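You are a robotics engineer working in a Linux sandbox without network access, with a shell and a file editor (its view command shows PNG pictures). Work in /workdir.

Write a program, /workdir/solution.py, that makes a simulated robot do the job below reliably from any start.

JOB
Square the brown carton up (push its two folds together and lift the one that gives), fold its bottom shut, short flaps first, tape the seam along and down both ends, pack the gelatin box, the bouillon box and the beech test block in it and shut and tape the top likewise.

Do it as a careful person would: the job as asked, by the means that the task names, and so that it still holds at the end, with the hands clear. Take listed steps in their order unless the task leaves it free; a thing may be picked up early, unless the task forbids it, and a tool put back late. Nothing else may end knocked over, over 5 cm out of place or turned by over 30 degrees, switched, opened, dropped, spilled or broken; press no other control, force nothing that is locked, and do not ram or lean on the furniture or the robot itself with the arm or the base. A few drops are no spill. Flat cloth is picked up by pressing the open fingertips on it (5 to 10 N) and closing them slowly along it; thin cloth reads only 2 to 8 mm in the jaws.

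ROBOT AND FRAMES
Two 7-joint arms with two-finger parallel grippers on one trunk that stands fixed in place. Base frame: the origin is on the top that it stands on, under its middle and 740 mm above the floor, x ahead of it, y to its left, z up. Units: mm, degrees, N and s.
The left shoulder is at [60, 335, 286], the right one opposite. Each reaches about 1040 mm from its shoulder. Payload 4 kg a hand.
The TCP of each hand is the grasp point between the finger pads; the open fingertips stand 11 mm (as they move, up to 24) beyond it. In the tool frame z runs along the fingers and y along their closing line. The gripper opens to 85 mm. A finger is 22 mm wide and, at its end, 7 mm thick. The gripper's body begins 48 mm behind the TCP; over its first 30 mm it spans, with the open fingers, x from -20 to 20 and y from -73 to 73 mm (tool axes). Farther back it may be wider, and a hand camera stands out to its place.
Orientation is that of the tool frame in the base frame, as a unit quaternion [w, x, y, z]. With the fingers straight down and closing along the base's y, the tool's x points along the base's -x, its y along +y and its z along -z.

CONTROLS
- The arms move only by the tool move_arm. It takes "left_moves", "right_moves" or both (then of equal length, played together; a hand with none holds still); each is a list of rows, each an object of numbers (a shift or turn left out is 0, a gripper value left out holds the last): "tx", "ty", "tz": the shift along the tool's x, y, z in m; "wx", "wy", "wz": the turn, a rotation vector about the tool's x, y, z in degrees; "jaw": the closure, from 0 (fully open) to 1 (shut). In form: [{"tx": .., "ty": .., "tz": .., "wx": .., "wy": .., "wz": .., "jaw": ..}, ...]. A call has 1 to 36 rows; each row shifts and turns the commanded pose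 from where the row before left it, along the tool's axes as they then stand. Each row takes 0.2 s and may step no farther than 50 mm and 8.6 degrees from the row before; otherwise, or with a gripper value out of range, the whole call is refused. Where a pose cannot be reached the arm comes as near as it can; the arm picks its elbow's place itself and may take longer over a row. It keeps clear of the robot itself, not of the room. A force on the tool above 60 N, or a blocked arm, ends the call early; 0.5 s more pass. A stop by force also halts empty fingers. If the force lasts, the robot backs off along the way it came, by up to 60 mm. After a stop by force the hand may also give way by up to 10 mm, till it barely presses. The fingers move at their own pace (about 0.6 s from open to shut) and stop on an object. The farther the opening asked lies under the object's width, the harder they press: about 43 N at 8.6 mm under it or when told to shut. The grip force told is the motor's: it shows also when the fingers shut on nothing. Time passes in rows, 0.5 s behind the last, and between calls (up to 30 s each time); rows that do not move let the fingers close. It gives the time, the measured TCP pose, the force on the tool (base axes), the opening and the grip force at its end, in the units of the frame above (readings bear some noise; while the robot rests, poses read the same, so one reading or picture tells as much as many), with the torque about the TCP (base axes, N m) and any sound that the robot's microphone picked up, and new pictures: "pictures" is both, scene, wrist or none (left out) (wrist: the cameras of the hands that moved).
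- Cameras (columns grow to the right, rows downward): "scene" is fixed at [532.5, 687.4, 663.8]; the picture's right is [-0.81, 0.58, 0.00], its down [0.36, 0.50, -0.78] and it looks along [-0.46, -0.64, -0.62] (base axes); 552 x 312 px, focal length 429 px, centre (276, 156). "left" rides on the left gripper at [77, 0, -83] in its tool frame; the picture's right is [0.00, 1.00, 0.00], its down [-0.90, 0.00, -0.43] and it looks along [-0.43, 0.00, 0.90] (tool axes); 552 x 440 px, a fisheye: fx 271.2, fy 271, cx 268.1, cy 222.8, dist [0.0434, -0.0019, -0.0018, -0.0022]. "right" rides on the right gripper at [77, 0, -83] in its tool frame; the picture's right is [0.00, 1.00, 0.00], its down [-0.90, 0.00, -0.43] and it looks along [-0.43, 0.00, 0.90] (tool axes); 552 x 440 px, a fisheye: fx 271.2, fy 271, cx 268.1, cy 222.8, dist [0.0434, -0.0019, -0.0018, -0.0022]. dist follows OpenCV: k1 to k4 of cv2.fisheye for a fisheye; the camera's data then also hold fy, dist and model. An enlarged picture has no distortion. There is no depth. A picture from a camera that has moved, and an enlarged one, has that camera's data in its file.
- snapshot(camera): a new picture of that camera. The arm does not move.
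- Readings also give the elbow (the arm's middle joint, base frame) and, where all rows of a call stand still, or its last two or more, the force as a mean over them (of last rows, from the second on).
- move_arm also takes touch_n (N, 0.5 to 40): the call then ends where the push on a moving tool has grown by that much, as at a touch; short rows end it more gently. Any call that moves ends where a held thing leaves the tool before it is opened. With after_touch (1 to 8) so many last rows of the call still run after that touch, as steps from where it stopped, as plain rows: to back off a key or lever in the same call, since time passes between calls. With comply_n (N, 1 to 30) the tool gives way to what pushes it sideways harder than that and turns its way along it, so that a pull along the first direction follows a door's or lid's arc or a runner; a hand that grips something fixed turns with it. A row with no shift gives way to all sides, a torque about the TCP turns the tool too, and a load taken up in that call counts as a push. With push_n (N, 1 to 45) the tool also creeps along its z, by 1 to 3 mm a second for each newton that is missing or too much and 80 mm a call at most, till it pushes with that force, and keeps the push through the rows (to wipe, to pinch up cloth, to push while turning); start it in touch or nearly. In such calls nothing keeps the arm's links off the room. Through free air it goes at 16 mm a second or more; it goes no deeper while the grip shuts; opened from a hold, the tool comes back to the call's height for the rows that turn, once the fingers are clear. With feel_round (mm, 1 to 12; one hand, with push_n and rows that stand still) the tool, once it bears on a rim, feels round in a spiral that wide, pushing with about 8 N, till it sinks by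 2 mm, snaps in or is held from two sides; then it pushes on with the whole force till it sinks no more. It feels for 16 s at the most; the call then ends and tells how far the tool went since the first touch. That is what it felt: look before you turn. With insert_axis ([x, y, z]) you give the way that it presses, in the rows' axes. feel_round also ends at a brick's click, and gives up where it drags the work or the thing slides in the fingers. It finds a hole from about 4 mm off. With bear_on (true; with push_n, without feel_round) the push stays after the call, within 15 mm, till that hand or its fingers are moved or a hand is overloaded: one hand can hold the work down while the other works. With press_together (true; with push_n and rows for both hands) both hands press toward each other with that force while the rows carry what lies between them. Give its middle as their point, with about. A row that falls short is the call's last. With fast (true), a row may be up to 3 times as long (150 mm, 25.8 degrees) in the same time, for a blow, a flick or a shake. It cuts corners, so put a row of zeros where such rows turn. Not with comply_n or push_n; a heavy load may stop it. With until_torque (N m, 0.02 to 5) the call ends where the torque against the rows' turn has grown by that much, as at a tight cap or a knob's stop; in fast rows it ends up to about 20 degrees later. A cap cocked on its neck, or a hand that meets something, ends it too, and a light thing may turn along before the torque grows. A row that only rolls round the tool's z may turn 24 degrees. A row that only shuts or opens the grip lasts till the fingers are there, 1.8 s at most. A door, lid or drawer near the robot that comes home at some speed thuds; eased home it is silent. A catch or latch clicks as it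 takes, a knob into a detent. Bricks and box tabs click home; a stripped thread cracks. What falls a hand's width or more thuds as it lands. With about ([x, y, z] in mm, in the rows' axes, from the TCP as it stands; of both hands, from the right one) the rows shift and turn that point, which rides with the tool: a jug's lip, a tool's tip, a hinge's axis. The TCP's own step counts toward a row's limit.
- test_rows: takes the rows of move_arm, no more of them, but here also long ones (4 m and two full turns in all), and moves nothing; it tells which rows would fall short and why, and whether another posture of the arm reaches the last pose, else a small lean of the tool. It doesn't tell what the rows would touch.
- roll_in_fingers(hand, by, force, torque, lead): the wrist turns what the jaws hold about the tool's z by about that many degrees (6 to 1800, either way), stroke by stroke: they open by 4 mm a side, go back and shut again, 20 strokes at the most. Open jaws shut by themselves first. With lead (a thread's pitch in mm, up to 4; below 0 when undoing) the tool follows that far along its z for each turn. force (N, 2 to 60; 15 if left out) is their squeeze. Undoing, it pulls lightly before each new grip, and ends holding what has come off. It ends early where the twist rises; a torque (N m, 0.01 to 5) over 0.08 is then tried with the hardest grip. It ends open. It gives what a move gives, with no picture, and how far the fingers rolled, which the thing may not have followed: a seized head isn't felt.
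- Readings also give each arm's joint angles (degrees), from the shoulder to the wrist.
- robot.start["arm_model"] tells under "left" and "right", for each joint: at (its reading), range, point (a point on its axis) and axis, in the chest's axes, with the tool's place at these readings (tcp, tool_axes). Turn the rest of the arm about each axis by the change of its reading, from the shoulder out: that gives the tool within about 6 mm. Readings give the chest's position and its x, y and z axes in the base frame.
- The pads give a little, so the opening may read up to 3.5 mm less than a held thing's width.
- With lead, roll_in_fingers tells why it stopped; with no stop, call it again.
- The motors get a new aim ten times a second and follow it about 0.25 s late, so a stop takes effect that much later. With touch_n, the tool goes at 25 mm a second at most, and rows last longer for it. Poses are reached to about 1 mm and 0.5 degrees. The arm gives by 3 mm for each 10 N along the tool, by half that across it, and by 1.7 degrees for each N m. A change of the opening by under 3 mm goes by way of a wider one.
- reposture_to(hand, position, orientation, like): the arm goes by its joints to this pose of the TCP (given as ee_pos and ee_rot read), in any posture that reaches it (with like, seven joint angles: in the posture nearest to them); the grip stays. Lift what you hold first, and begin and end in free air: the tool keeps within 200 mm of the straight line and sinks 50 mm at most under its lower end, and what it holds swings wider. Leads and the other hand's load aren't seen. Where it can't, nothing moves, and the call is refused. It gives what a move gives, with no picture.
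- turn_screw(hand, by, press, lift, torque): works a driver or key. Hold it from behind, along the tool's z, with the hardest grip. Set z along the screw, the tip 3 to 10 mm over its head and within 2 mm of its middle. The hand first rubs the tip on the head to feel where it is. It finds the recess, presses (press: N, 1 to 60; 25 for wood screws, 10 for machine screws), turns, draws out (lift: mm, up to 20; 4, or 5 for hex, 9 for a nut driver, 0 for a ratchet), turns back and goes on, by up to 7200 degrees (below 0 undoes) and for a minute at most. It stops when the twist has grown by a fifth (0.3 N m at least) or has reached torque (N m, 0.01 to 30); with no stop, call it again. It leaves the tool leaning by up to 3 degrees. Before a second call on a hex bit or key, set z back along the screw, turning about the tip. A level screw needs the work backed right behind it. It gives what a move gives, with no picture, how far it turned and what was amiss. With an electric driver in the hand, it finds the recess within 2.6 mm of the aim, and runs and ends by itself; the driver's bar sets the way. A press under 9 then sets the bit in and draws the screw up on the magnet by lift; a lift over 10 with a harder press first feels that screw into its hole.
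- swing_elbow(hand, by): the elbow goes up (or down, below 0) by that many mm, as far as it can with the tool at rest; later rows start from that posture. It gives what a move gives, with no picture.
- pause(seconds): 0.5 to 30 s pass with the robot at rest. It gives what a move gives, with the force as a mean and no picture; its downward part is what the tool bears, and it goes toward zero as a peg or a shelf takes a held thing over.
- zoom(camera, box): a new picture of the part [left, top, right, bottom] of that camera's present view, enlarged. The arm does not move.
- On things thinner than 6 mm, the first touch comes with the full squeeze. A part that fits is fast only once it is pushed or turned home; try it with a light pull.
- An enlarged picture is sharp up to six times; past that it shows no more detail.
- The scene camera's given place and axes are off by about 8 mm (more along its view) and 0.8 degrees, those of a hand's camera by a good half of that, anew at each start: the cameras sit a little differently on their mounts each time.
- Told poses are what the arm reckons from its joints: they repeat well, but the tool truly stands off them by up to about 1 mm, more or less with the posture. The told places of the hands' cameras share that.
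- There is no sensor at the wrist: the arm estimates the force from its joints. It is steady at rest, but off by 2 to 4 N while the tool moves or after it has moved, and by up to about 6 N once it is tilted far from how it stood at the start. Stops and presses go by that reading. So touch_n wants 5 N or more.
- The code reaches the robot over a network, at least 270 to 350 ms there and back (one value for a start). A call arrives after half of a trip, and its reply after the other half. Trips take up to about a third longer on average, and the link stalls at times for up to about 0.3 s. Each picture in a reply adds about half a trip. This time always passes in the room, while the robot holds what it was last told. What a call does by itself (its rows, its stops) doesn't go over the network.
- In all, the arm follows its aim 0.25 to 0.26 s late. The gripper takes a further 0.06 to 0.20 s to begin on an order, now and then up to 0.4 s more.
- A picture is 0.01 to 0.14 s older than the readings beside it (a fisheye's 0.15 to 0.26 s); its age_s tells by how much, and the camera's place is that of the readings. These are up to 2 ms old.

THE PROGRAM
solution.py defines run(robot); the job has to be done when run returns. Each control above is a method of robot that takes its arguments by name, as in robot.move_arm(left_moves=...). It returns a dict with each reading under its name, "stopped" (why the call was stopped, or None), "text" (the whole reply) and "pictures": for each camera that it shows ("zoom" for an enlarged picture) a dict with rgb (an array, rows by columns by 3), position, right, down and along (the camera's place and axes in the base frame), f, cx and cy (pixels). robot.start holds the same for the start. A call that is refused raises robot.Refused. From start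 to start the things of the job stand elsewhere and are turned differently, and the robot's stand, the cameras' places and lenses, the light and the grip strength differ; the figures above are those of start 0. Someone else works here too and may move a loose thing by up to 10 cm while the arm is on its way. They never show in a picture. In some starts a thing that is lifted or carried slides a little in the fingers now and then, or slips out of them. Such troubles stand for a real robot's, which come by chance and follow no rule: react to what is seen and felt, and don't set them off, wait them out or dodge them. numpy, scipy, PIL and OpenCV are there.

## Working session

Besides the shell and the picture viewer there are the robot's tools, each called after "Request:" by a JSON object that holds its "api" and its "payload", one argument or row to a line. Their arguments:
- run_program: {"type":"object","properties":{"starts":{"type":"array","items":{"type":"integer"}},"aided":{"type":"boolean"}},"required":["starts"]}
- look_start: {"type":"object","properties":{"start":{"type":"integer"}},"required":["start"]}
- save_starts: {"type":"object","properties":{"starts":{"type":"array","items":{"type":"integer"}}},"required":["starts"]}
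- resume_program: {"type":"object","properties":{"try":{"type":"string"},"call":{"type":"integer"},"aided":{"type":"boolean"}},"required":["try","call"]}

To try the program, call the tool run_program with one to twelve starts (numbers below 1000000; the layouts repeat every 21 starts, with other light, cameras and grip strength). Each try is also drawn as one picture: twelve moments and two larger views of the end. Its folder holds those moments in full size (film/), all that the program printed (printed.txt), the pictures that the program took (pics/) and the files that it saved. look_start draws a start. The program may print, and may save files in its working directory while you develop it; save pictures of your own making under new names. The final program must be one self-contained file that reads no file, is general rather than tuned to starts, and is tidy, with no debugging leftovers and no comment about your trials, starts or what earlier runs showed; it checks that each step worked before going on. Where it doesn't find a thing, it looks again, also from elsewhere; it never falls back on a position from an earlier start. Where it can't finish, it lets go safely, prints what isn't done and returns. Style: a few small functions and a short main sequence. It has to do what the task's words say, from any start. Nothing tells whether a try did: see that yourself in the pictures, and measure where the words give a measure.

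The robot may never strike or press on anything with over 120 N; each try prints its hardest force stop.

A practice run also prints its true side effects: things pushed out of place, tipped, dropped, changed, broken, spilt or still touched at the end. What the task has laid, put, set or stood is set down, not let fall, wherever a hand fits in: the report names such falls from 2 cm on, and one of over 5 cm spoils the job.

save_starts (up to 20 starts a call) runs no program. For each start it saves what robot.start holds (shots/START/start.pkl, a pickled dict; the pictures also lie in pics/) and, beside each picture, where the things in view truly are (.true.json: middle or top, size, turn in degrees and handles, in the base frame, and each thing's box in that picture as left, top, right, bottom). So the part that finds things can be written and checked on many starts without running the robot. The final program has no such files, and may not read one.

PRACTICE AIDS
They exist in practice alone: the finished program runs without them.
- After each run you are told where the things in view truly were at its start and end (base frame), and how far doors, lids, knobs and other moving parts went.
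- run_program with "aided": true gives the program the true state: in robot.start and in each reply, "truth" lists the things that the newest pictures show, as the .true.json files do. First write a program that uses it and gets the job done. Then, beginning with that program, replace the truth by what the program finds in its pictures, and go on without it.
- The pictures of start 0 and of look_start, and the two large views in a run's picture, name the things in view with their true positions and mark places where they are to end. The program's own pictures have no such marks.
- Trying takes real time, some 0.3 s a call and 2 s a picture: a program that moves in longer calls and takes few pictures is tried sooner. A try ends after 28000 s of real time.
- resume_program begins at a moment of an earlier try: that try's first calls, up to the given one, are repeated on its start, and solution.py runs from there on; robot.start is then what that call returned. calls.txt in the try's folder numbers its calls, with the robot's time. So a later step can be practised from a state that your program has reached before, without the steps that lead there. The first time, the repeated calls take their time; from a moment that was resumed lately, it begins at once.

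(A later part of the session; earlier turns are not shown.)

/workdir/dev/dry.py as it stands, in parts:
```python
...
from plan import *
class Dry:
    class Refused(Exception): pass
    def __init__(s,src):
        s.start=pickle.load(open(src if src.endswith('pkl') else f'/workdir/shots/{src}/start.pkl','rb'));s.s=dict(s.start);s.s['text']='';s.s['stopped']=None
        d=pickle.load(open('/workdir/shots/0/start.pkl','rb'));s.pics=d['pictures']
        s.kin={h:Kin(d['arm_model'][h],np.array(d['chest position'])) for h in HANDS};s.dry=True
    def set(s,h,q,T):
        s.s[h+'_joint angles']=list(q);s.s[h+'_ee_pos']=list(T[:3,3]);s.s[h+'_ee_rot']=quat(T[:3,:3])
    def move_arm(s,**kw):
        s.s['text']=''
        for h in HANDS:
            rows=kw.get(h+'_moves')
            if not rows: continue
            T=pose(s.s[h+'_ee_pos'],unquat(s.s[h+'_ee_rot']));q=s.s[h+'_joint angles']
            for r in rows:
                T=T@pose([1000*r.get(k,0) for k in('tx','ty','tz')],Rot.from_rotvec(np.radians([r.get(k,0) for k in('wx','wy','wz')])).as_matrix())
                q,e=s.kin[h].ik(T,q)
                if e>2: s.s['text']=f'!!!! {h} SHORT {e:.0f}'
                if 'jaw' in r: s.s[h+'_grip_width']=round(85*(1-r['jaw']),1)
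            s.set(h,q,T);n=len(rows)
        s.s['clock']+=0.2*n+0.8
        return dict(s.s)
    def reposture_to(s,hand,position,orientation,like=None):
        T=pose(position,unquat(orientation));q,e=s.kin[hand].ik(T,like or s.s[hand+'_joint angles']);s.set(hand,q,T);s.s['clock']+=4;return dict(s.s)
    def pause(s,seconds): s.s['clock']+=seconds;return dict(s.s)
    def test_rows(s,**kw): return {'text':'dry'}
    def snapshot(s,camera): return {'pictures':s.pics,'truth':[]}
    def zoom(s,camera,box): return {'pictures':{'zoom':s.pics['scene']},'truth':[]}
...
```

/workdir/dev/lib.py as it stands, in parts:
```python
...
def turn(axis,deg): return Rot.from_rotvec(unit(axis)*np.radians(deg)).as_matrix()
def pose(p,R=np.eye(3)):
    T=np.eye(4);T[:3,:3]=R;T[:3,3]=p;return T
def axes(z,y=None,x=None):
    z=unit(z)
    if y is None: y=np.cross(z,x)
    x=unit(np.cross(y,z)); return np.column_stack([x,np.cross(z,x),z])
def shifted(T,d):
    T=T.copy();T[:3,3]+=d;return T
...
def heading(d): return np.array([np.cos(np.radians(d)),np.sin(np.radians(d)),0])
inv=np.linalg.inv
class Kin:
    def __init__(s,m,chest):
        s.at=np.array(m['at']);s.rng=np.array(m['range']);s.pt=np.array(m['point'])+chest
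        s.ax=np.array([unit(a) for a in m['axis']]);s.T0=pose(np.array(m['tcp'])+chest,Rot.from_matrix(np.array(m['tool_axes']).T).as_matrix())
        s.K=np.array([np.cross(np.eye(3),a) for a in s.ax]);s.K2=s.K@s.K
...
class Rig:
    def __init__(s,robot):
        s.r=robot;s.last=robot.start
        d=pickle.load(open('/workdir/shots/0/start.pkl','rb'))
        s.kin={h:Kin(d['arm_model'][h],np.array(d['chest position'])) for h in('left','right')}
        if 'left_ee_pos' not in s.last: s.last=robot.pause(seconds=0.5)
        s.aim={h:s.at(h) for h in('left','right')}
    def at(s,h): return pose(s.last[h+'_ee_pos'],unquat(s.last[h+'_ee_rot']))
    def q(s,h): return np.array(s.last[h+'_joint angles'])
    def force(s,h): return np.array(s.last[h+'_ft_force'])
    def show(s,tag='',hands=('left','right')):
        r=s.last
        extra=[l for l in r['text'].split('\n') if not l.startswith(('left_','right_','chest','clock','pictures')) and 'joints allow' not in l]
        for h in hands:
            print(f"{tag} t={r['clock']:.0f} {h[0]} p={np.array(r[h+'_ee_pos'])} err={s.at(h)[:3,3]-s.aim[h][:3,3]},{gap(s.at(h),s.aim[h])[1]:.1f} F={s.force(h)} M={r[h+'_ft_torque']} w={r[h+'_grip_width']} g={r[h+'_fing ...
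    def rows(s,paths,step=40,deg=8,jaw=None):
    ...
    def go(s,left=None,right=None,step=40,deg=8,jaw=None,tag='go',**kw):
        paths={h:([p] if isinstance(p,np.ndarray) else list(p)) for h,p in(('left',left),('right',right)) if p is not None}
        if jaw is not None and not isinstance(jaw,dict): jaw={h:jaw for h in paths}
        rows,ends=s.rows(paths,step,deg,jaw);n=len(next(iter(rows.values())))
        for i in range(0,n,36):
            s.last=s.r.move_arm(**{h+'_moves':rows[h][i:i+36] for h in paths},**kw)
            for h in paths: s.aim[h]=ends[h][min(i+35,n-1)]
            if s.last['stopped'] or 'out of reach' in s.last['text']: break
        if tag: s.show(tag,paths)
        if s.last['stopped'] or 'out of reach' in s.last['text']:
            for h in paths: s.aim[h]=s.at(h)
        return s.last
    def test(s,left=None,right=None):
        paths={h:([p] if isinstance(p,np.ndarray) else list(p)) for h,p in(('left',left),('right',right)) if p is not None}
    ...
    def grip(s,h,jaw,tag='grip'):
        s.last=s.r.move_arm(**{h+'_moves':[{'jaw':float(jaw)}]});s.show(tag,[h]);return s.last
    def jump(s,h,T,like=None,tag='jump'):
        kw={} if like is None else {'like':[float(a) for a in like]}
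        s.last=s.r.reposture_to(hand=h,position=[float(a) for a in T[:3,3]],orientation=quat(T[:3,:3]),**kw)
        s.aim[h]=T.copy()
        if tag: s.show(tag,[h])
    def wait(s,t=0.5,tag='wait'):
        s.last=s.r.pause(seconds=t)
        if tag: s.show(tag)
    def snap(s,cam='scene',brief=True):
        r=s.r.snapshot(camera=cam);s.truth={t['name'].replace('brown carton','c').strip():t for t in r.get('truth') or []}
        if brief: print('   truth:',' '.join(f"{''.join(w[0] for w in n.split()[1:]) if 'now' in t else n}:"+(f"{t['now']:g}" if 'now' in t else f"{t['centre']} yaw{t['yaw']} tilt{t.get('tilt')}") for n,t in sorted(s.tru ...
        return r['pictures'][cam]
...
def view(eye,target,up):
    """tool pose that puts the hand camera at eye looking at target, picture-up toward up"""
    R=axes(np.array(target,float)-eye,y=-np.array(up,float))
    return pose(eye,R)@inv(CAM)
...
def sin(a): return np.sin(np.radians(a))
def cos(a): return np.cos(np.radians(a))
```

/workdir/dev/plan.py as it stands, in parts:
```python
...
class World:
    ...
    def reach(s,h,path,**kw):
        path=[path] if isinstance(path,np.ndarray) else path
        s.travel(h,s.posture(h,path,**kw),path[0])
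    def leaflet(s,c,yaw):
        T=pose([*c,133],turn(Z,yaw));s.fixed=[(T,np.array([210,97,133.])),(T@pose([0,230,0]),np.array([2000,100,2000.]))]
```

View /tmp/s.png

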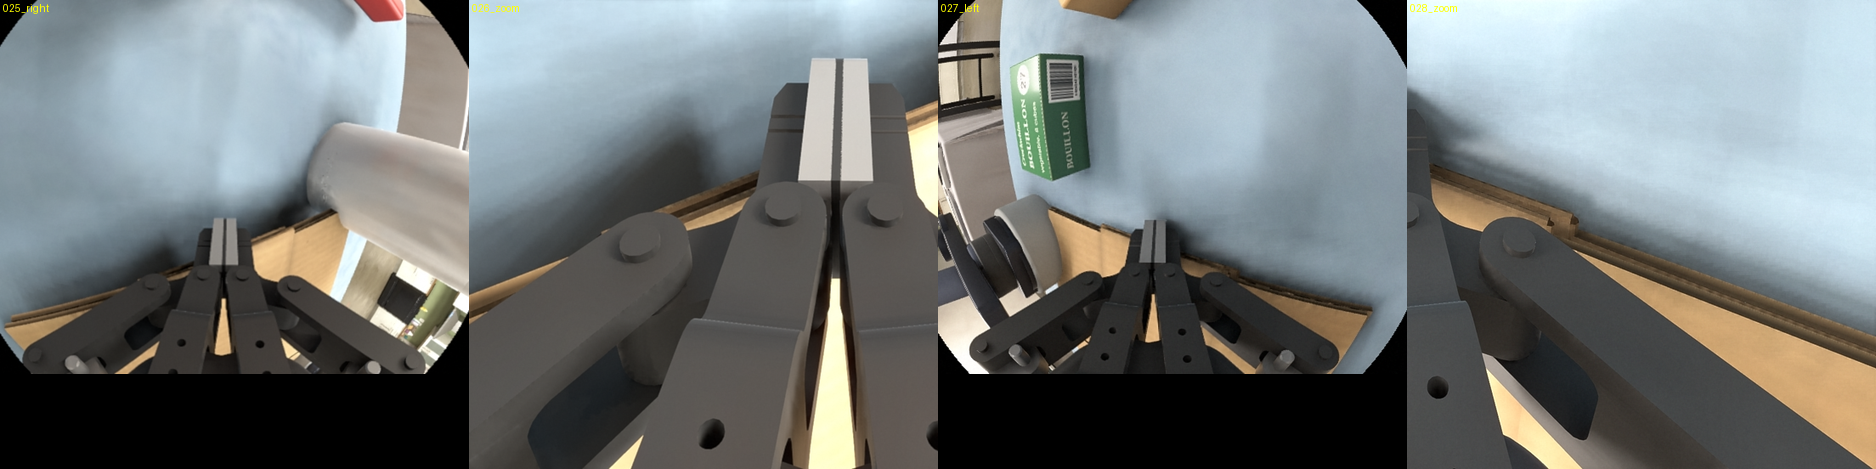

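```bash
cd /workdir && python3 - <<'EOF'
s=open('/workdir/dev/lib.py').read()
s=s.replace("    def __init__(s,robot):\n        s.r=robot;","    def __init__(s,robot,prev=None):\n        s.log=[];s.r=robot;")
s=s.replace("        s.aim={h:s.at(h) for h in('left','right')}\n","""        s.aim={h:s.at(h) for h in('left','right')}
        if prev:
            import glob
            s.log=[a for a in pickle.load(open(glob.glob(f'/workdir/runs/{prev}*/aims.pkl')[0],'rb')) if a[0]['clock']<=s.last['clock']+0.01]
            s.aim=dict(s.log[-1][1])
    def note(s):
        s.log.append(({k:v for k,v in s.last.items() if k not in('pictures','truth')},dict(s.aim)))
        if s.r.__class__.__name__!='Dry': pickle.dump(s.log,open('aims.pkl','wb'))
""")
s=s.replace("            for h in paths: s.aim[h]=s.at(h)\n        return s.last","            for h in paths: s.aim[h]=s.at(h)\n        s.note()\n        return s.last")
s=s.replace("        if tag: s.show(tag,[h])\n","        s.note()\n        if tag: s.show(tag,[h])\n")
s=s.replace("s.show(tag,[h]);return s.last","s.note();s.show(tag,[h]);return s.last")
s=s.replace(" M={r[h+'_ft_torque']}","").replace(" g={r[h+'_finger_force']}","")
open('/workdir/dev/lib.py','w').write(s)
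s=open('/workdir/dev/dry.py').read()
s=s.replace("s.start=pickle.load(open(src if src.endswith('pkl') else f'/workdir/shots/{src}/start.pkl','rb'));","s.start=state(src);")
s=s.replace("class Dry:","""def state(src):
    if ':' not in src: return pickle.load(open(f'/workdir/shots/{src}/start.pkl','rb'))
    import glob
    run,call=src.split(':');run=glob.glob(f'/workdir/runs/{run}*')[0]
    t=float(open(run+'/calls.txt').read().split('\\n')[int(call)-1].split()[1])
    return [a for a in pickle.load(open(run+'/aims.pkl','rb')) if a[0]['clock']<=t+0.06][-1][0]
class Dry:""")
open('/workdir/dev/dry.py','w').write(s)
EOF
cat > solution.py <<'EOF'
import sys,os
sys.path.insert(0,'/workdir/dev')
from plan import *
def run(robot):
    g=Rig(robot);t0=time.time();W=World(g);W.leaflet([514,-6],-89)
    c=np.array([164,-35,0.]);e=heading(-85);f=heading(5)
    def side(P,out,lean,depth,fw):
        z=-Z*cos(lean)-out*sin(lean);R=axes(z,x=out)
        R=axes(z*cos(fw)-f*sin(fw),x=R[:,0])
        return pose(P-R@[-11,0,22-depth],R)
    L=lambda a:side(c-110*e+(5+max(0,a-30)/4)*Z,-e,max(0,a-30)/2,0,32)
    fold=lambda a,r=150:c+110*e+r*(cos(a)*e+sin(a)*Z)+2*Z
    R=lambda a,r=147:side(fold(a,r),e,min(a/2,20),min(3+a/4,14),32)
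    g.aim={'left':L(0),'right':R(2.5)}
    c=c+40*X+20*Y
    g.go(left=L(0),right=R(2.5),step=8);g.snap('right')
    g.go(left=shifted(L(0),12*e),right=shifted(R(2.5),-12*e),step=3)
    g.go(right=shifted(g.aim['right'],22*Z),step=3);g.snap('right')
    g.go(right=shifted(g.aim['right'],22*Z-5*e),step=3);g.snap('right')
    print(time.time()-t0)
EOF
```

```text
(no output)
```

Request:
{"api": "resume_program", "payload": {
  "try": "010_start2",
  "call": 8,
  "aided": true
}}

```text
start 2: the program ran to its end; ended at 33 s after 7 calls; force stops 0; side effects: loan carton right is still touched; loan carton left is still touched; picture: runs/016_start2/film.png
truly, at the start (base frame, mm): brown carton middle [164.0, -35.0, 2.0], turned -85.0 degrees; gelatin box middle [317.0, 240.0, 15.0], turned 72.0 degrees; brown carton inside top [120.0, -39.0, 79.0], turned -85.0 degrees; bouillon box middle [62.0, 139.0, 16.0], turned 95.0 degrees; beech test block middle [119.0, 230.0, 18.0], turned 38.0 degrees; carton leaflet middle [514.0, -6.0, 133.0], turned -89.0 degrees; brown carton front top flap middle [253.0, -27.0, 2.0], turned to 0.0 degrees (shut 90.0, open 0.0); brown carton left top flap middle [246.0, 8.0, 8.0], turned to 0.0 degrees (shut 90.0, open 0.0); brown carton back top flap middle [266.0, -176.0, 11.0], turned to 0.0 degrees (shut 90.0, open 0.0); brown carton left wall middle [161.0, 0.0, 8.0], turned to 2.0 degrees (shut 90.0, open 0.0); brown carton back wall middle [177.0, -184.0, 11.0], turned to 178.0 degrees (shut 90.0, open 0.0); brown carton left bottom flap middle [76.0, -8.0, 8.0], turned to 0.0 degrees (shut 90.0, open 0.0)
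truly, at the end (base frame, mm): brown carton middle [202.0, -14.0, 2.0], turned -84.0 degrees; gelatin box middle [317.0, 240.0, 15.0], turned 72.0 degrees; brown carton inside top [157.0, -18.0, 79.0], turned -84.0 degrees; bouillon box middle [62.0, 139.0, 16.0], turned 95.0 degrees; beech test block middle [119.0, 230.0, 18.0], turned 38.0 degrees; brown carton left wall middle [198.0, 26.0, 30.0], turned to 19.5 degrees (shut 90.0, open 0.0); brown carton right wall middle [220.0, -194.0, 27.0], turned to 19.5 degrees (shut 90.0, open 0.0); brown carton left top flap middle [282.0, 35.0, 30.0], turned to 0.0 degrees (shut 90.0, open 0.0); brown carton right top flap middle [305.0, -185.0, 27.0], turned to -0.0 degrees (shut 90.0, open 0.0); brown carton back wall middle [216.0, -154.0, 56.0], turned to 160.5 degrees (shut 90.0, open 0.0); brown carton left bottom flap middle [113.0, 17.0, 30.0], turned to 0.0 degrees (shut 90.0, open 0.0); brown carton right bottom flap middle [136.0, -203.0, 27.0], turned to -0.0 degrees (shut 90.0, open 0.0); brown carton front top flap middle [290.0, -5.0, 2.0], turned to 0.0 degrees (shut 90.0, open 0.0); brown carton back top flap middle [304.0, -145.0, 56.0], turned to 0.0 degrees (shut 90.0, open 0.0); brown carton back bottom flap middle [128.0, -163.0, 56.0], turned to 0.0 degrees (shut 90.0, open 0.0); brown carton front bottom flap middle [113.0, -23.0, 2.0], turned to 0.0 degrees (shut 90.0, open 0.0)
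truly, parts that move: brown carton front top flap turns from 90 (shut) to 0 (open) degrees: 0 at the start, 0 to 0 on the way, 0 at the end; brown carton left top flap turns from 90 (shut) to 0 (open) degrees: 0 at the start, 0 to 0 on the way, 0 at the end; brown carton back top flap turns from 90 (shut) to 0 (open) degrees: 0 at the start, 0 to 0 on the way, 0 at the end; brown carton left wall turns from 90 (shut) to 0 (open) degrees: 2 at the start, 2 to 19.5 on the way, 19.5 at the end; brown carton back wall turns from 90 (shut) to 0 (open) degrees: 178 at the start, 160.5 to 178 on the way, 160.5 at the end; brown carton left bottom flap turns from 90 (shut) to 0 (open) degrees: 0 at the start, 0 to 0 on the way, 0 at the end; brown carton right wall turns from 90 (shut) to 0 (open) degrees: 2 at the start, 2 to 19.5 on the way, 19.5 at the end; brown carton right top flap turns from 90 (shut) to 0 (open) degrees: -0 at the start, -0 to -0 on the way, -0 at the end
go t=25 l p=[204.3 107.8  23.6] err=[-0.8  1.2 -0.1],0.4 F=[-0.7  4.8  2.3] w=0.0 q=[  32   44   -2  121  -26   44 -105]
go t=25 r p=[ 236.6 -282.9   23.3] err=[-0.5 -1.6 -0.5],0.4 F=[ 1.4 -3.6 -1.7] w=0.0 q=[-133  -60 -119  125  -45   67  -36]
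   truth: c:[203.0, -13.0, 2.0] yaw-85.0 tilt0 bbf:0 fbf:0 lbf:0 rbf:-0 btf:0 ftf:0 ltf:0 rtf:-0 bw:178 lw:2 rw:2
go t=27 l p=[202.4 107.5  23.5] err=[-3.7 12.9 -0.2],1.8 F=[-1.3 28.5  4.1] w=0.0 q=[  34   44   -2  120  -25   46 -107]
go t=27 r p=[ 238.4 -281.7   23.6] err=[  2.4 -12.3  -0.2],1.9 F=[  3.8 -28.   -0.8] w=0.0 q=[-132  -60 -119  125  -45   66  -38]
go t=29 r p=[ 237.9 -279.7   45.1] err=[  1.9 -10.3  -0.7],1.9 F=[  2.4 -27.3  -0.7] w=0.0 q=[-130  -58 -116  125  -42   69  -39]
   truth: c:[202.0, -13.0, 2.0] yaw-84.0 tilt0 bbf:0 fbf:0 lbf:0 rbf:-0 btf:0 ftf:0 ltf:0 rtf:-0 bw:169.7 lw:10.3 rw:10.3
go t=32 r p=[ 237.3 -274.4   68.3] err=[  1.7 -10.    0.5],1.8 F=[  3.4 -24.    2.7] w=0.0 q=[-128  -55 -114  124  -39   72  -41]
   truth: c:[202.0, -14.0, 2.0] yaw-84.0 tilt0 bbf:0 fbf:0 lbf:0 rbf:-0 btf:0 ftf:0 ltf:0 rtf:-0 bw:160.6 lw:19.5 rw:19.5
39.03358864784241
```

```bash
cd /workdir && cat > solution.py <<'EOF'
import sys,os
sys.path.insert(0,'/workdir/dev')
from plan import *
def run(robot):
    g=Rig(robot,'016');t0=time.time();W=World(g);W.leaflet([514,-6],-89)
    c=np.array([204,-15,0.]);e=heading(-85);f=heading(5)
    def side(P,out,lean,depth,fw):
        z=-Z*cos(lean)-out*sin(lean);R=axes(z,x=out)
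        R=axes(z*cos(fw)-f*sin(fw),x=R[:,0])
        return pose(P-R@[-11,0,22-depth],R)
    L=lambda a,p:side(c-(110+4*sin(a)-p)*e+(5+max(0,a-50)/3)*(Z-e*max(0,-cos(a)/sin(a))),-e,max(0,a-50)*0.7,0,32)
    fold=lambda a:c+110*e+150*(cos(a)*e+sin(a)*Z)+4*Z+4*(sin(a)*e-cos(a)*Z)
    R=lambda a,p:side(fold(a)-p*e,e,min(a/4,10),min(3+a/4,14),32)
    g.go(left=L(20,3),right=R(20,3),step=3);g.snap('right')
    def arc(a0,a1,p0,p1):
        A=list(zip(np.linspace(a0,a1,10),np.linspace(p0,p1,10)))
        g.go(left=[L(*a) for a in A],right=[R(*a) for a in A]);g.snap('right')
    arc(20,55,3,0)
    arc(55,90,0,0)
    g.go(right=shifted(g.aim['right'],60*e+20*Z),step=8);g.snap('right')
    g.wait(5,None);g.snap('right')
    print(time.time()-t0)
EOF
python3 dev/dry.py 016:15 | grep -E "SHORT|Error"; tail -1 runs/016*/calls.txt
```

```text
15 32.4 s snapshot
```

Request:
{"api": "resume_program", "payload": {
  "try": "016_start2",
  "call": 15,
  "aided": true
}}

```text
start 2: the program ran to its end; ended at 51 s after 10 calls; force stops 0; side effects: loan carton right is still touched; loan carton left is still touched; picture: runs/017_start2/film.png
truly, at the start (base frame, mm): brown carton middle [164.0, -35.0, 2.0], turned -85.0 degrees; gelatin box middle [317.0, 240.0, 15.0], turned 72.0 degrees; brown carton inside top [120.0, -39.0, 79.0], turned -85.0 degrees; bouillon box middle [62.0, 139.0, 16.0], turned 95.0 degrees; beech test block middle [119.0, 230.0, 18.0], turned 38.0 degrees; carton leaflet middle [514.0, -6.0, 133.0], turned -89.0 degrees; brown carton front top flap middle [253.0, -27.0, 2.0], turned to 0.0 degrees (shut 90.0, open 0.0); brown carton left top flap middle [246.0, 8.0, 8.0], turned to 0.0 degrees (shut 90.0, open 0.0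); brown carton back top flap middle [266.0, -176.0, 11.0], turned to 0.0 degrees (shut 90.0, open 0.0); brown carton left wall middle [161.0, 0.0, 8.0], turned to 2.0 degrees (shut 90.0, open 0.0); brown carton back wall middle [177.0, -184.0, 11.0], turned to 178.0 degrees (shut 90.0, open 0.0); brown carton left bottom flap middle [76.0, -8.0, 8.0], turned to 0.0 degrees (shut 90.0, open 0.0)
truly, at the end (base frame, mm): brown carton middle [202.0, -12.0, 13.0], turned -86.0 degrees; gelatin box middle [317.0, 240.0, 15.0], turned 72.0 degrees; bouillon box middle [62.0, 139.0, 16.0], turned 95.0 degrees; beech test block middle [119.0, 230.0, 18.0], turned 38.0 degrees; brown carton left wall middle [196.0, 68.0, 73.0], turned to 59.4 degrees (shut 90.0, open 0.0); brown carton left top flap middle [280.0, 74.0, 73.0], turned to 0.0 degrees (shut 90.0, open 0.0); brown carton right wall middle [212.0, -154.0, 93.0], turned to 59.4 degrees (shut 90.0, open 0.0); brown carton left bottom flap middle [111.0, 62.0, 73.0], turned to 0.0 degrees (shut 90.0, open 0.0); brown carton right top flap middle [297.0, -147.0, 93.0], turned to -0.0 degrees (shut 90.0, open 0.0); brown carton back wall middle [206.0, -74.0, 152.0], turned to 120.6 degrees (shut 90.0, open 0.0); brown carton right bottom flap middle [128.0, -160.0, 93.0], turned to -0.0 degrees (shut 90.0, open 0.0); brown carton front top flap middle [290.0, -5.0, 13.0], turned to 0.0 degrees (shut 90.0, open 0.0); brown carton back top flap middle [295.0, -67.0, 152.0], turned to 0.0 degrees (shut 90.0, open 0.0); brown carton back bottom flap middle [118.0, -81.0, 152.0], turned to 0.0 degrees (shut 90.0, open 0.0); brown carton front bottom flap middle [113.0, -18.0, 13.0], turned to -0.0 degrees (shut 90.0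, open 0.0); carton leaflet middle [514.0, -6.0, 133.0], turned -89.0 degrees
truly, parts that move: brown carton front top flap turns from 90 (shut) to 0 (open) degrees: 0 at the start, 0 to 0 on the way, 0 at the end; brown carton left top flap turns from 90 (shut) to 0 (open) degrees: 0 at the start, 0 to 0 on the way, 0 at the end; brown carton back top flap turns from 90 (shut) to 0 (open) degrees: 0 at the start, 0 to 0 on the way, 0 at the end; brown carton left wall turns from 90 (shut) to 0 (open) degrees: 2 at the start, 2 to 91.6 on the way, 59.4 at the end; brown carton back wall turns from 90 (shut) to 0 (open) degrees: 178 at the start, 88.4 to 178 on the way, 120.6 at the end; brown carton left bottom flap turns from 90 (shut) to 0 (open) degrees: 0 at the start, 0 to 0 on the way, 0 at the end; brown carton right wall turns from 90 (shut) to 0 (open) degrees: 2 at the start, 2 to 91.6 on the way, 59.4 at the end; brown carton right top flap turns from 90 (shut) to 0 (open) degrees: -0 at the start, -0 to -0 on the way, -0 at the end
go t=34 l p=[203.5 108.5  23.4] err=[-1.7  3.6 -0.3],0.7 F=[-0.7  8.4  1.7] w=0.0 q=[  33   44   -2  121  -26   44 -106]
go t=34 r p=[ 234.3 -277.9   61.8] err=[ 0.1 -3.2 -0.6],0.5 F=[ 2.3 -8.9  0.3] w=0.0 q=[-134  -54 -117  125  -40   70  -36]
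   truth: c:[202.0, -13.0, 2.0] yaw-85.0 tilt0 bbf:0 fbf:0 lbf:0 rbf:-0 btf:0 ftf:0 ltf:0 rtf:-0 bw:162.8 lw:17.2 rw:17.2
go t=38 l p=[205.  112.   23.4] err=[ 0.3  1.1 -1.2],0.2 F=[-0.1  3.   0.4] w=0.0 q=[  28   44   -4  124  -28   41 -100]
go t=38 r p=[ 225.7 -225.6  128.6] err=[-0.9 -0.4 -0.7],0.3 F=[ 1.1 -1.7 -1.5] w=0.0 q=[-125  -44 -112  123  -35   80  -44]
   truth: c:[201.0, -13.0, 3.0] yaw-86.0 tilt0 bbf:0 fbf:0 lbf:0 rbf:-0 btf:0 ftf:0 ltf:0 rtf:-0 bw:126.1 lw:53.9 rw:53.9
go t=41 l p=[204.2 118.1  29.3] err=[ 0.1  0.1 -0.3],0.2 F=[ 0.9  1.  -1.1] w=0.0 q=[ -3  50 -23 133 -36  29 -67]
go t=41 r p=[ 218.2 -139.3  157.9] err=[-1.   0.9 -0.9],0.4 F=[ 0.8 -3.2 -2.1] w=0.0 q=[-112  -42 -111  117  -40   88  -59]
   truth: c:[201.0, -14.0, 14.0] yaw-86.0 tilt1 bbf:0 fbf:0 lbf:0 rbf:-0 btf:0 ftf:0 ltf:0 rtf:-0 bw:88.5 lw:91.5 rw:91.5
go t=44 r p=[ 223.7 -200.3  178.3] err=[-0.7 -0.4 -0.5],0.2 F=[ 1.6  0.3 -0.7] w=0.0 q=[-118  -38 -108  119  -32   88  -52]
   truth: c:[202.0, -12.0, 13.0] yaw-86.0 tilt6 bbf:0 fbf:-0 lbf:0 rbf:-0 btf:0 ftf:0 ltf:0 rtf:-0 bw:120.6 lw:59.4 rw:59.4
   truth: c:[202.0, -12.0, 13.0] yaw-86.0 tilt6 bbf:0 fbf:-0 lbf:0 rbf:-0 btf:0 ftf:0 ltf:0 rtf:-0 bw:120.6 lw:59.4 rw:59.4
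55.52702760696411
```

```bash
cd /workdir && tail -7 runs/017*/calls.txt && python3 - <<'EOF'
s=open('solution.py').read()
s=s.replace("'016'","'017'")
i=s.index("    g.go(left=L(20,3)");j=s.index("    def arc");s=s[:i]+s[j:]
i=s.index("    arc(20,55");
s=s[:i]+'''    g.go(right=shifted(g.aim['right'],70*e-30*Z),step=8);g.snap('right')
    g.wait(10,None);g.snap('right')
    g.go(left=L(45,0),right=R(40,-3),step=8)
    arc(45,90,0,0)
    L=lambda a,p:side(c-(110+4*sin(a)-p)*e+18*(Z-e*max(0,-cos(a)/sin(a))),-e,a-62,0,32+(a-90)*0.8)
    R=lambda a,p:side(fold(a)-p*e,e,10-(a-90)*0.5,14,32)
    arc(90,125,0,0)
    A=np.linspace(125,50,20)
    g.go(right=[R(a,-2) for a in A]);g.snap('right')
    g.wait(10,None);g.snap('right')
    print(time.time()-t0)
'''
open('solution.py','w').write(s)
EOF
python3 dev/dry.py 017:25 | grep -E "SHORT|Error"
```

```text
19 37.9 s snapshot
20 40.9 s move_arm
21 41.2 s snapshot
22 43.8 s move_arm
23 44.1 s snapshot
24 50.1 s pause
25 50.4 s snapshot
```

Request:
{"api": "resume_program", "payload": {
  "try": "017_start2",
  "call": 25,
  "aided": true
}}

```text
start 2: the program ran to its end; ended at 91 s after 13 calls; force stops 1, the hardest at 95 N; side effects: loan gelatin broken; loan gelatin is still touched; picture: runs/018_start2/film.png
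truly, at the start (base frame, mm): brown carton middle [164.0, -35.0, 2.0], turned -85.0 degrees; gelatin box middle [317.0, 240.0, 15.0], turned 72.0 degrees; brown carton inside top [120.0, -39.0, 79.0], turned -85.0 degrees; bouillon box middle [62.0, 139.0, 16.0], turned 95.0 degrees; beech test block middle [119.0, 230.0, 18.0], turned 38.0 degrees; carton leaflet middle [514.0, -6.0, 133.0], turned -89.0 degrees; brown carton front top flap middle [253.0, -27.0, 2.0], turned to 0.0 degrees (shut 90.0, open 0.0); brown carton left top flap middle [246.0, 8.0, 8.0], turned to 0.0 degrees (shut 90.0, open 0.0); brown carton back top flap middle [266.0, -176.0, 11.0], turned to 0.0 degrees (shut 90.0, open 0.0); brown carton left wall middle [161.0, 0.0, 8.0], turned to 2.0 degrees (shut 90.0, open 0.0); brown carton back wall middle [177.0, -184.0, 11.0], turned to 178.0 degrees (shut 90.0, open 0.0); brown carton left bottom flap middle [76.0, -8.0, 8.0], turned to 0.0 degrees (shut 90.0, open 0.0)
truly, at the end (base frame, mm): brown carton middle [202.0, -14.0, 2.0], turned -86.0 degrees; gelatin box middle [324.0, 237.0, 12.0], turned 69.0 degrees; brown carton inside top [157.0, -17.0, 79.0], turned -86.0 degrees; bouillon box middle [62.0, 139.0, 16.0], turned 95.0 degrees; beech test block middle [119.0, 230.0, 18.0], turned 38.0 degrees; brown carton right wall middle [215.0, -191.0, 38.0], turned to 28.4 degrees (shut 90.0, open 0.0); brown carton back wall middle [212.0, -146.0, 77.0], turned to 151.6 degrees (shut 90.0, open 0.0); brown carton left wall middle [198.0, 31.0, 41.0], turned to 28.4 degrees (shut 90.0, open 0.0); brown carton right top flap middle [300.0, -184.0, 38.0], turned to -0.0 degrees (shut 90.0, open 0.0); brown carton left top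 flap middle [283.0, 37.0, 41.0], turned to 0.0 degrees (shut 90.0, open 0.0); brown carton back top flap middle [300.0, -139.0, 77.0], turned to 0.0 degrees (shut 90.0, open 0.0); brown carton right bottom flap middle [130.0, -197.0, 38.0], turned to -0.0 degrees (shut 90.0, open 0.0); brown carton back bottom flap middle [123.0, -152.0, 77.0], turned to 0.0 degrees (shut 90.0, open 0.0); brown carton left bottom flap middle [114.0, 24.0, 41.0], turned to 0.0 degrees (shut 90.0, open 0.0); brown carton front top flap middle [290.0, -7.0, 2.0], turned to 0.1 degrees (shut 90.0, open 0.0); brown carton front bottom flap middle [113.0, -21.0, 2.0], turned to 0.0 degrees (shut 90.0, open 0.0)
truly, parts that move: brown carton front top flap turns from 90 (shut) to 0 (open) degrees: 0 at the start, 0 to 0.1 on the way, 0.1 at the end; brown carton left top flap turns from 90 (shut) to 0 (open) degrees: 0 at the start, 0 to 0 on the way, 0 at the end; brown carton back top flap turns from 90 (shut) to 0 (open) degrees: 0 at the start, 0 to 0 on the way, 0 at the end; brown carton left wall turns from 90 (shut) to 0 (open) degrees: 2 at the start, 2 to 91.6 on the way, 28.4 at the end; brown carton back wall turns from 90 (shut) to 0 (open) degrees: 178 at the start, 88.4 to 178 on the way, 151.6 at the end; brown carton left bottom flap turns from 90 (shut) to 0 (open) degrees: 0 at the start, 0 to 0 on the way, 0 at the end; brown carton right wall turns from 90 (shut) to 0 (open) degrees: 19.5 at the start, 17.2 to 91.6 on the way, 28.4 at the end; brown carton right top flap turns from 90 (shut) to 0 (open) degrees: -0 at the start, -0 to -0 on the way, -0 at the end
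go t=53 r p=[ 228.9 -269.2  148. ] err=[-1.6  0.5 -0.8],0.1 F=[ 2.3  1.6 -2. ] w=0.0 q=[-131  -41 -110  122  -29   81  -40]
   truth: c:[202.0, -11.0, 2.0] yaw-86.0 tilt0 bbf:0 fbf:0 lbf:0 rbf:-0 btf:0 ftf:0.1 ltf:0 rtf:-0 bw:146 lw:34 rw:34
   truth: c:[202.0, -11.0, 2.0] yaw-86.0 tilt0 bbf:0 fbf:0 lbf:0 rbf:-0 btf:0 ftf:0.1 ltf:0 rtf:-0 bw:146 lw:34 rw:34
go t=67 l p=[205.1 109.6  23.7] err=[0.3 0.2 0. ],0.2 F=[-0.1  1.2  0.1] w=0.0 q=[  32   44   -2  121  -26   44 -105]
go t=67 r p=[ 228.8 -256.1  101.2] err=[-1.1  0.2 -1.8],0.2 F=[ 0.   0.7 -1.7] w=0.0 q=[-133  -47 -115  125  -36   76  -37]
go t=70 l p=[204.  117.6  29.7] err=[-0.1 -0.4  0.1],0.3 F=[ 0.8 -0.7 -1.3] w=0.0 q=[ -2  49 -22 133 -38  29 -65]
go t=70 r p=[ 217.9 -139.5  157.5] err=[-1.3  0.7 -1.3],0.3 F=[-0.9 -0.8 -1.3] w=0.0 q=[-112  -41 -113  117  -39   88  -60]
   truth: c:[202.0, -14.0, 2.0] yaw-86.0 tilt0 bbf:0 fbf:0 lbf:0 rbf:-0 btf:0 ftf:0.1 ltf:0 rtf:-0 bw:151.6 lw:28.4 rw:28.4
go t=73 l p=[201.6 135.2  38. ] err=[-9.1  8.4 24.8],17.9 F=[ 0.5 -0.4  3.2] w=0.0 q=[-12  64 -23 120 -24  50 -52] stops so far: 1, the hardest at 95 N stopped in row 10 (left hand): the force on the tool passed its limit at 95 N (the readings are from after the stop); the commanded pose is now the measured one
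go t=73 r p=[210.7 -64.2 143.1] err=[ -0.8 -12.5   5.8],2.7 F=[ 1.3  0.5 -2.8] w=0.0 q=[ -98  -50 -113  105  -42   94  -83] stops so far: 1, the hardest at 95 N stopped in row 10 (left hand): the force on the tool passed its limit at 95 N (the readings are from after the stop); the commanded pose is now the measured one
   truth: c:[202.0, -14.0, 2.0] yaw-86.0 tilt0 bbf:0 fbf:0 lbf:0 rbf:-0 btf:0 ftf:0.1 ltf:0 bw:151.6 lw:28.4
go t=79 r p=[ 227.4 -238.4  117. ] err=[-0.4 -0.2  0.3],0.3 F=[ 1.7  0.  -1.4] w=0.0 q=[-148  -47 -122  125  -38   83  -19] stops so far: 1, the hardest at 95 N
   truth: c:[202.0, -14.0, 2.0] yaw-86.0 tilt0 bbf:0 fbf:0 lbf:0 rbf:-0 btf:0 ftf:0.1 ltf:0 rtf:-0 bw:151.6 lw:28.4 rw:28.4
   truth: c:[202.0, -14.0, 2.0] yaw-86.0 tilt0 bbf:0 fbf:0 lbf:0 rbf:-0 btf:0 ftf:0.1 ltf:0 rtf:-0 bw:151.6 lw:28.4 rw:28.4
85.46167492866516
```

```bash
cd /workdir && cat >> dev/plan.py <<'EOF'
GUN_BALLS=np.array([[u,0,0,20] for u in(-50,-25,0,25,50)]+[[123+30*cos(a),26+30*sin(a),0,30] for a in range(0,360,45)]+[[195,-15,0,28],[222,-30,0,28]],float)
ROLLER=pose([228.3,-34.1,0],turn(Z,53))   # x: blade side, y: up, z: axle
def moved(T,B): return np.c_[B[:,:3]@T[:3,:3].T+T[:3,3],B[:,3]]
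def gun_frame(t):
    R=turn(Z,t['yaw']);return pose(np.array(t['centre'])-R@[89.2,18.4,0],R)
def gun_grip(lean,u=30):
    R=axes([sin(lean),0,-cos(lean)],x=[cos(lean),0,sin(lean)]);return pose(np.array([u,0,0])-R[:,2]*3,R)
def roller_pose(P,draw,tilt):
    """roller frame: drawn along draw, tilted forward by tilt"""
    b=Z*cos(tilt)+draw*sin(tilt);a=-draw*cos(tilt)+Z*sin(tilt);return pose(P,np.column_stack([a,b,np.cross(a,b)]))
EOF
cat > solution.py <<'EOF'
import sys,os
sys.path.insert(0,'/workdir/dev')
from plan import *
def run(robot):
    g=Rig(robot);t0=time.time();W=World(g);W.leaflet([-250,-9],128)
    G=pose([-298.1,461.1,29],turn(Z,-124.2));H=gun_grip(45)
    W.loose['gun']=(G@pose([89,18,0]),np.array([155,63,30.]))
    g.go(left=g.aim['left'],jaw=0.35,tag=None)
    T=G@H
    W.reach('left',[shifted(T,80*Z),T,shifted(T,200*Z)])
    g.go(left=T,step=15);g.grip('left',1);print(g.last['left_finger_force'],g.last['left_ft_torque']);g.snap('left')
    g.go(left=shifted(T,150*Z),step=15);print(g.last['left_ft_torque']);g.snap('left');print(g.truth.get('red tape gun'))
    del W.loose['gun'];W.load['left']=moved(inv(H),GUN_BALLS)
    d=heading(20);P=np.array([140,70,0.])
    tool=lambda s,z,tilt:roller_pose(P+s*d+z*Z,d,tilt)@inv(ROLLER)@H
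    W.reach('right',[view([330,-150,230],P+40*d+30*Z,[0,0,-1])],other=False)
    W.reach('left',[tool(0,80,0),tool(0,20,0),tool(100,20,0),tool(100,30,-30)])
    g.snap('left');g.snap('right');print(g.truth.get('red tape gun'),(g.at('left')@inv(H)@[89.2,18.4,0,1]))
    print(time.time()-t0)
EOF
python3 dev/dry.py 12 | grep -E "posture|travel|SHORT|Error"
```

```text
posture left (array([ 92.9, -89.1, -79.1, 117.4, -59.7,  60.9, -35.3]), 27, 113)
travel 2 hops 8s t=9 l p=[-313.8  438.   111.1] err=[0. 0. 0.],0.0 F=[0. 0. 0.] w=55.2 q=[ 93 -89 -79 117 -60  61 -35] 
posture right (array([-107.6,  -27.8, -112.4,  119.8,  -52.5,   76.1,  -34.9]), 25, 136)
travel 2 hops 8s t=23 r p=[271.3 -60.  194.5] err=[0. 0. 0.],0.0 F=[0. 0. 0.] w=85.2 q=[-108  -28 -112  120  -53   76  -35] 
posture left NoneTraceback (most recent call last):
  File "/workdir/dev/dry.py", line 40, in <module>
    runpy.run_path(sys.argv[2] if len(sys.argv)>2 else '/workdir/solution.py')['run'](Dry(sys.argv[1]))
    ~~~~~~~~~~~~~~~~~~~~~~~~~~~~~~~~~~~~~~~~~~~~~~~~~~~~~~~~~~~~~~~~~~~~~~~~~~~~~~~~~^^^^^^^^^^^^^^^^^^
  File "/workdir/solution.py", line 17, in run
    W.reach('left',[tool(0,80,0),tool(0,20,0),tool(100,20,0),tool(100,30,-30)])
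    ~~~~~~~^^^^^^^^^^^^^^^^^^^^^^^^^^^^^^^^^^^^^^^^^^^^^^^^^^^^^^^^^^^^^^^^^^^^
  File "/workdir/dev/plan.py", line 85, in reach
    s.travel(h,s.posture(h,path,**kw),path[0])
               ~~~~~~~~~^^^^^^^^^^^^^
  File "/workdir/dev/plan.py", line 43, in posture
    return best[1]
           ~~~~^^^
TypeError: 'NoneType' object is not subscriptable
```

```bash
cd /workdir && for o in "heading(0);P=np.array(\[130,90" "heading(-20);P=np.array(\[120,120" ; do sed -i -E "s/d=heading\([-0-9]+\);P=np.array\(\[[0-9]+,[0-9]+/d=$o/" solution.py; python3 dev/dry.py 12 2>&1| grep -E "posture|travel|SHORT|Error" | tail -2; done
```

```text
posture left (array([-13.7,  17. , -20.9, 128.4, -46.5,  71.3, -83.5]), 2, 66)
travel 4 hops 16s t=39 l p=[223.4  92.1 260.6] err=[0. 0. 0.],0.0 F=[0. 0. 0.] w=0.0 q=[-14  17 -21 128 -46  71 -83] 
posture left (array([ -27.1,   34. ,  -56.7,  117.3,  -24.8,   67.9, -101.6]), 12, 49)
travel 3 hops 12s t=35 l p=[208.5  90.1 260.6] err=[0. 0. 0.],0.0 F=[0. 0. 0.] w=0.0 q=[ -27   34  -57  117  -25   68 -102] 
```

```bash
cd /workdir && ls runs | tail -2 && grep -n "d=heading" solution.py
```

```text
017_start2
018_start2
14:    d=heading(-20);P=np.array([120,120,0.])
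```

Request:
{"api": "run_program", "payload": {
  "starts": [12],
  "aided": true
}}

```text
start 12: the program ran to its end; ended at 49 s after 17 calls; force stops 0; side effects: loan tape gun is still touched; picture: runs/019_start12/film.png
truly, at the start (base frame, mm): brown carton middle [99.0, 123.0, 2.0], turned 123.0 degrees; gelatin box middle [85.0, -157.0, 15.0], turned 148.0 degrees; brown carton inside top [137.0, 147.0, 79.0], turned 123.0 degrees; bouillon box middle [300.0, -28.0, 16.0], turned 61.0 degrees; beech test block middle [194.0, -123.0, 18.0], turned 129.0 degrees; brown carton left bottom flap middle [190.0, 140.0, 8.0], turned to 0.0 degrees (shut 90.0, open 0.0); brown carton front bottom flap middle [174.0, 172.0, 2.0], turned to 0.0 degrees (shut 90.0, open 0.0); brown carton left wall middle [119.0, 94.0, 8.0], turned to 2.0 degrees (shut 90.0, open 0.0); brown carton back bottom flap middle [92.0, 297.0, 11.0], turned to 0.0 degrees (shut 90.0, open 0.0)
truly, at the end (base frame, mm): brown carton middle [99.0, 123.0, 2.0], turned 123.0 degrees; gelatin box middle [85.0, -157.0, 15.0], turned 148.0 degrees; brown carton inside top [137.0, 147.0, 79.0], turned 123.0 degrees; bouillon box middle [300.0, -28.0, 16.0], turned 61.0 degrees; beech test block middle [194.0, -123.0, 18.0], turned 129.0 degrees; red tape gun middle [156.0, 105.0, 217.0], turned 162.0 degrees; brown carton left bottom flap middle [190.0, 140.0, 8.0], turned to 0.0 degrees (shut 90.0, open 0.0); brown carton left wall middle [119.0, 94.0, 8.0], turned to 2.0 degrees (shut 90.0, open 0.0); brown carton front bottom flap middle [174.0, 172.0, 2.0], turned to 0.0 degrees (shut 90.0, open 0.0); brown carton left top flap middle [48.0, 47.0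, 8.0], turned to 0.0 degrees (shut 90.0, open 0.0); brown carton front top flap middle [25.0, 74.0, 2.0], turned to 0.0 degrees (shut 90.0, open 0.0); brown carton back bottom flap middle [92.0, 297.0, 11.0], turned to 0.0 degrees (shut 90.0, open 0.0); brown carton back wall middle [17.0, 248.0, 11.0], turned to 178.0 degrees (shut 90.0, open 0.0); brown carton back top flap middle [-57.0, 200.0, 11.0], turned to 0.0 degrees (shut 90.0, open 0.0)
truly, parts that move: brown carton left bottom flap turns from 90 (shut) to 0 (open) degrees: 0 at the start, 0 to 0 on the way, 0 at the end; brown carton front bottom flap turns from 90 (shut) to 0 (open) degrees: 0 at the start, 0 to 0 on the way, 0 at the end; brown carton left wall turns from 90 (shut) to 0 (open) degrees: 2 at the start, 2 to 2 on the way, 2 at the end; brown carton back bottom flap turns from 90 (shut) to 0 (open) degrees: 0 at the start, 0 to 0 on the way, 0 at the end; brown carton back top flap turns from 90 (shut) to 0 (open) degrees: 0 at the start, 0 to 0 on the way, 0 at the end; brown carton back wall turns from 90 (shut) to 0 (open) degrees: 178 at the start, 178 to 178 on the way, 178 at the end; brown carton right top flap turns from 90 (shut) to 0 (open) degrees: -0 at the start, -0 to -0 on the way, -0 at the end; brown carton right wall turns from 90 (shut) to 0 (open) degrees: 2 at the start, 2 to 2 on the way, 2 at the end
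posture left (array([ 92.9, -89.1, -79.1, 117.4, -59.7,  60.9, -35.3]), 27, 113)
hop off [102.4 -64.8  -2.3 109.3 -10.5  76.   51.8] [ 48.  -55.7  24.2 109.8 -40.9 107.3 109.4]
travel 2 hops 14s t=15 l p=[-313.6  437.9  111.2] err=[ 0.2 -0.1  0.1],0.2 F=[0.  1.3 1. ] w=55.2 q=[ 93 -89 -79 118 -60  60 -35]
go t=17 l p=[-313.7  437.9   31.1] err=[ 0.1 -0.1 -0. ],0.2 F=[2.3 0.5 1. ] w=55.2 q=[ 94 -96 -88 118 -69  57 -39]
grip t=18 l p=[-313.6  437.7   31.4] err=[ 0.2 -0.3  0.3],0.3 F=[1.1 0.5 1.3] w=22.0 q=[ 93 -96 -88 118 -69  57 -39]
33.1 [0.18, 0.1, 0.15]
   truth: c:[99.0, 123.0, 2.0] yaw123.0 tilt0 bbf:0 fbf:0 lbf:0 btf:0 rtf:-0 bw:178 lw:2 rw:2
go t=22 l p=[-313.8  438.2  181.1] err=[-0.   0.2 -0. ],0.7 F=[ 1.3  0.2 -2.6] w=22.0 q=[ 93 -81 -73 115 -51  64 -34]
[0.64, 0.07, -0.14]
   truth: c:[99.0, 123.0, 2.0] yaw123.0 tilt0 fbf:0 lbf:0 rbf:-0 btf:0 rtf:-0 bw:178 lw:2 rw:2
{'name': 'red tape gun', 'centre': [-333.0, 378.0, 178.0], 'size': [307.0, 125.0, 58.0], 'yaw': -124.0, 'tilt': 0, 'foot_top_z': [148.0, 208.0], 'handles': [[-295.0, 465.0, 178.0]]}
posture right (array([-117.5,  -23. , -125.5,  119.8,  130.5,  -72.6,  142.9]), 25, 145)
hop off [-35.2  -1.9 -61.5  98.5  64.8   5.5 139.2] [-29.8  -1.8 -56.4  98.7  67.5   5.5 136.8]
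hop off [-117.5  -23.  -125.5  119.8  130.5  -72.6  142.9] [-115.3  -24.1 -122.1  120.   129.2  -73.8  144.4]
travel 2 hops 11s t=32 r p=[269.2 -59.6 199.7] err=[ 0.1 -0.1  0.1],0.4 F=[-0.8  0.8 -0.1] w=85.2 q=[-115  -24 -122  120  129  -74  144]
posture left (array([ -27.1,   34. ,  -56.7,  117.3,  -24.8,   67.9, -101.6]), 12, 49)
hop off [ -4.1   7.  -79.4 129.3 -26.4  77.2 -85.9] [ -2.2   5.7 -76.2 129.3 -27.1  77.9 -84.2]
travel 5 hops 16s t=48 l p=[209.   90.1 260.8] err=[0.5 0.  0.2],0.5 F=[ 1.   1.3 -1.1] w=22.0 q=[ -26   32  -54  117  -26   69 -100]
   truth: c:[99.0, 123.0, 2.0] yaw123.0 tilt0 bbf:0 fbf:0 lbf:0 btf:0 ftf:0 ltf:0 bw:178 lw:2
   truth: c:[99.0, 123.0, 2.0] yaw123.0 tilt0 bbf:0 fbf:0 lbf:0 btf:0 ftf:0 ltf:0 bw:178 lw:2
{'name': 'red tape gun', 'centre': [157.0, 105.0, 217.0], 'size': [307.0, 125.0, 58.0], 'yaw': 162.0, 'tilt': 91, 'foot_top_z': [56.0, 378.0], 'handles': [[223.0, 83.0, 282.0]]} [160.1 106.  222.7   1. ]
83.85351395606995
```

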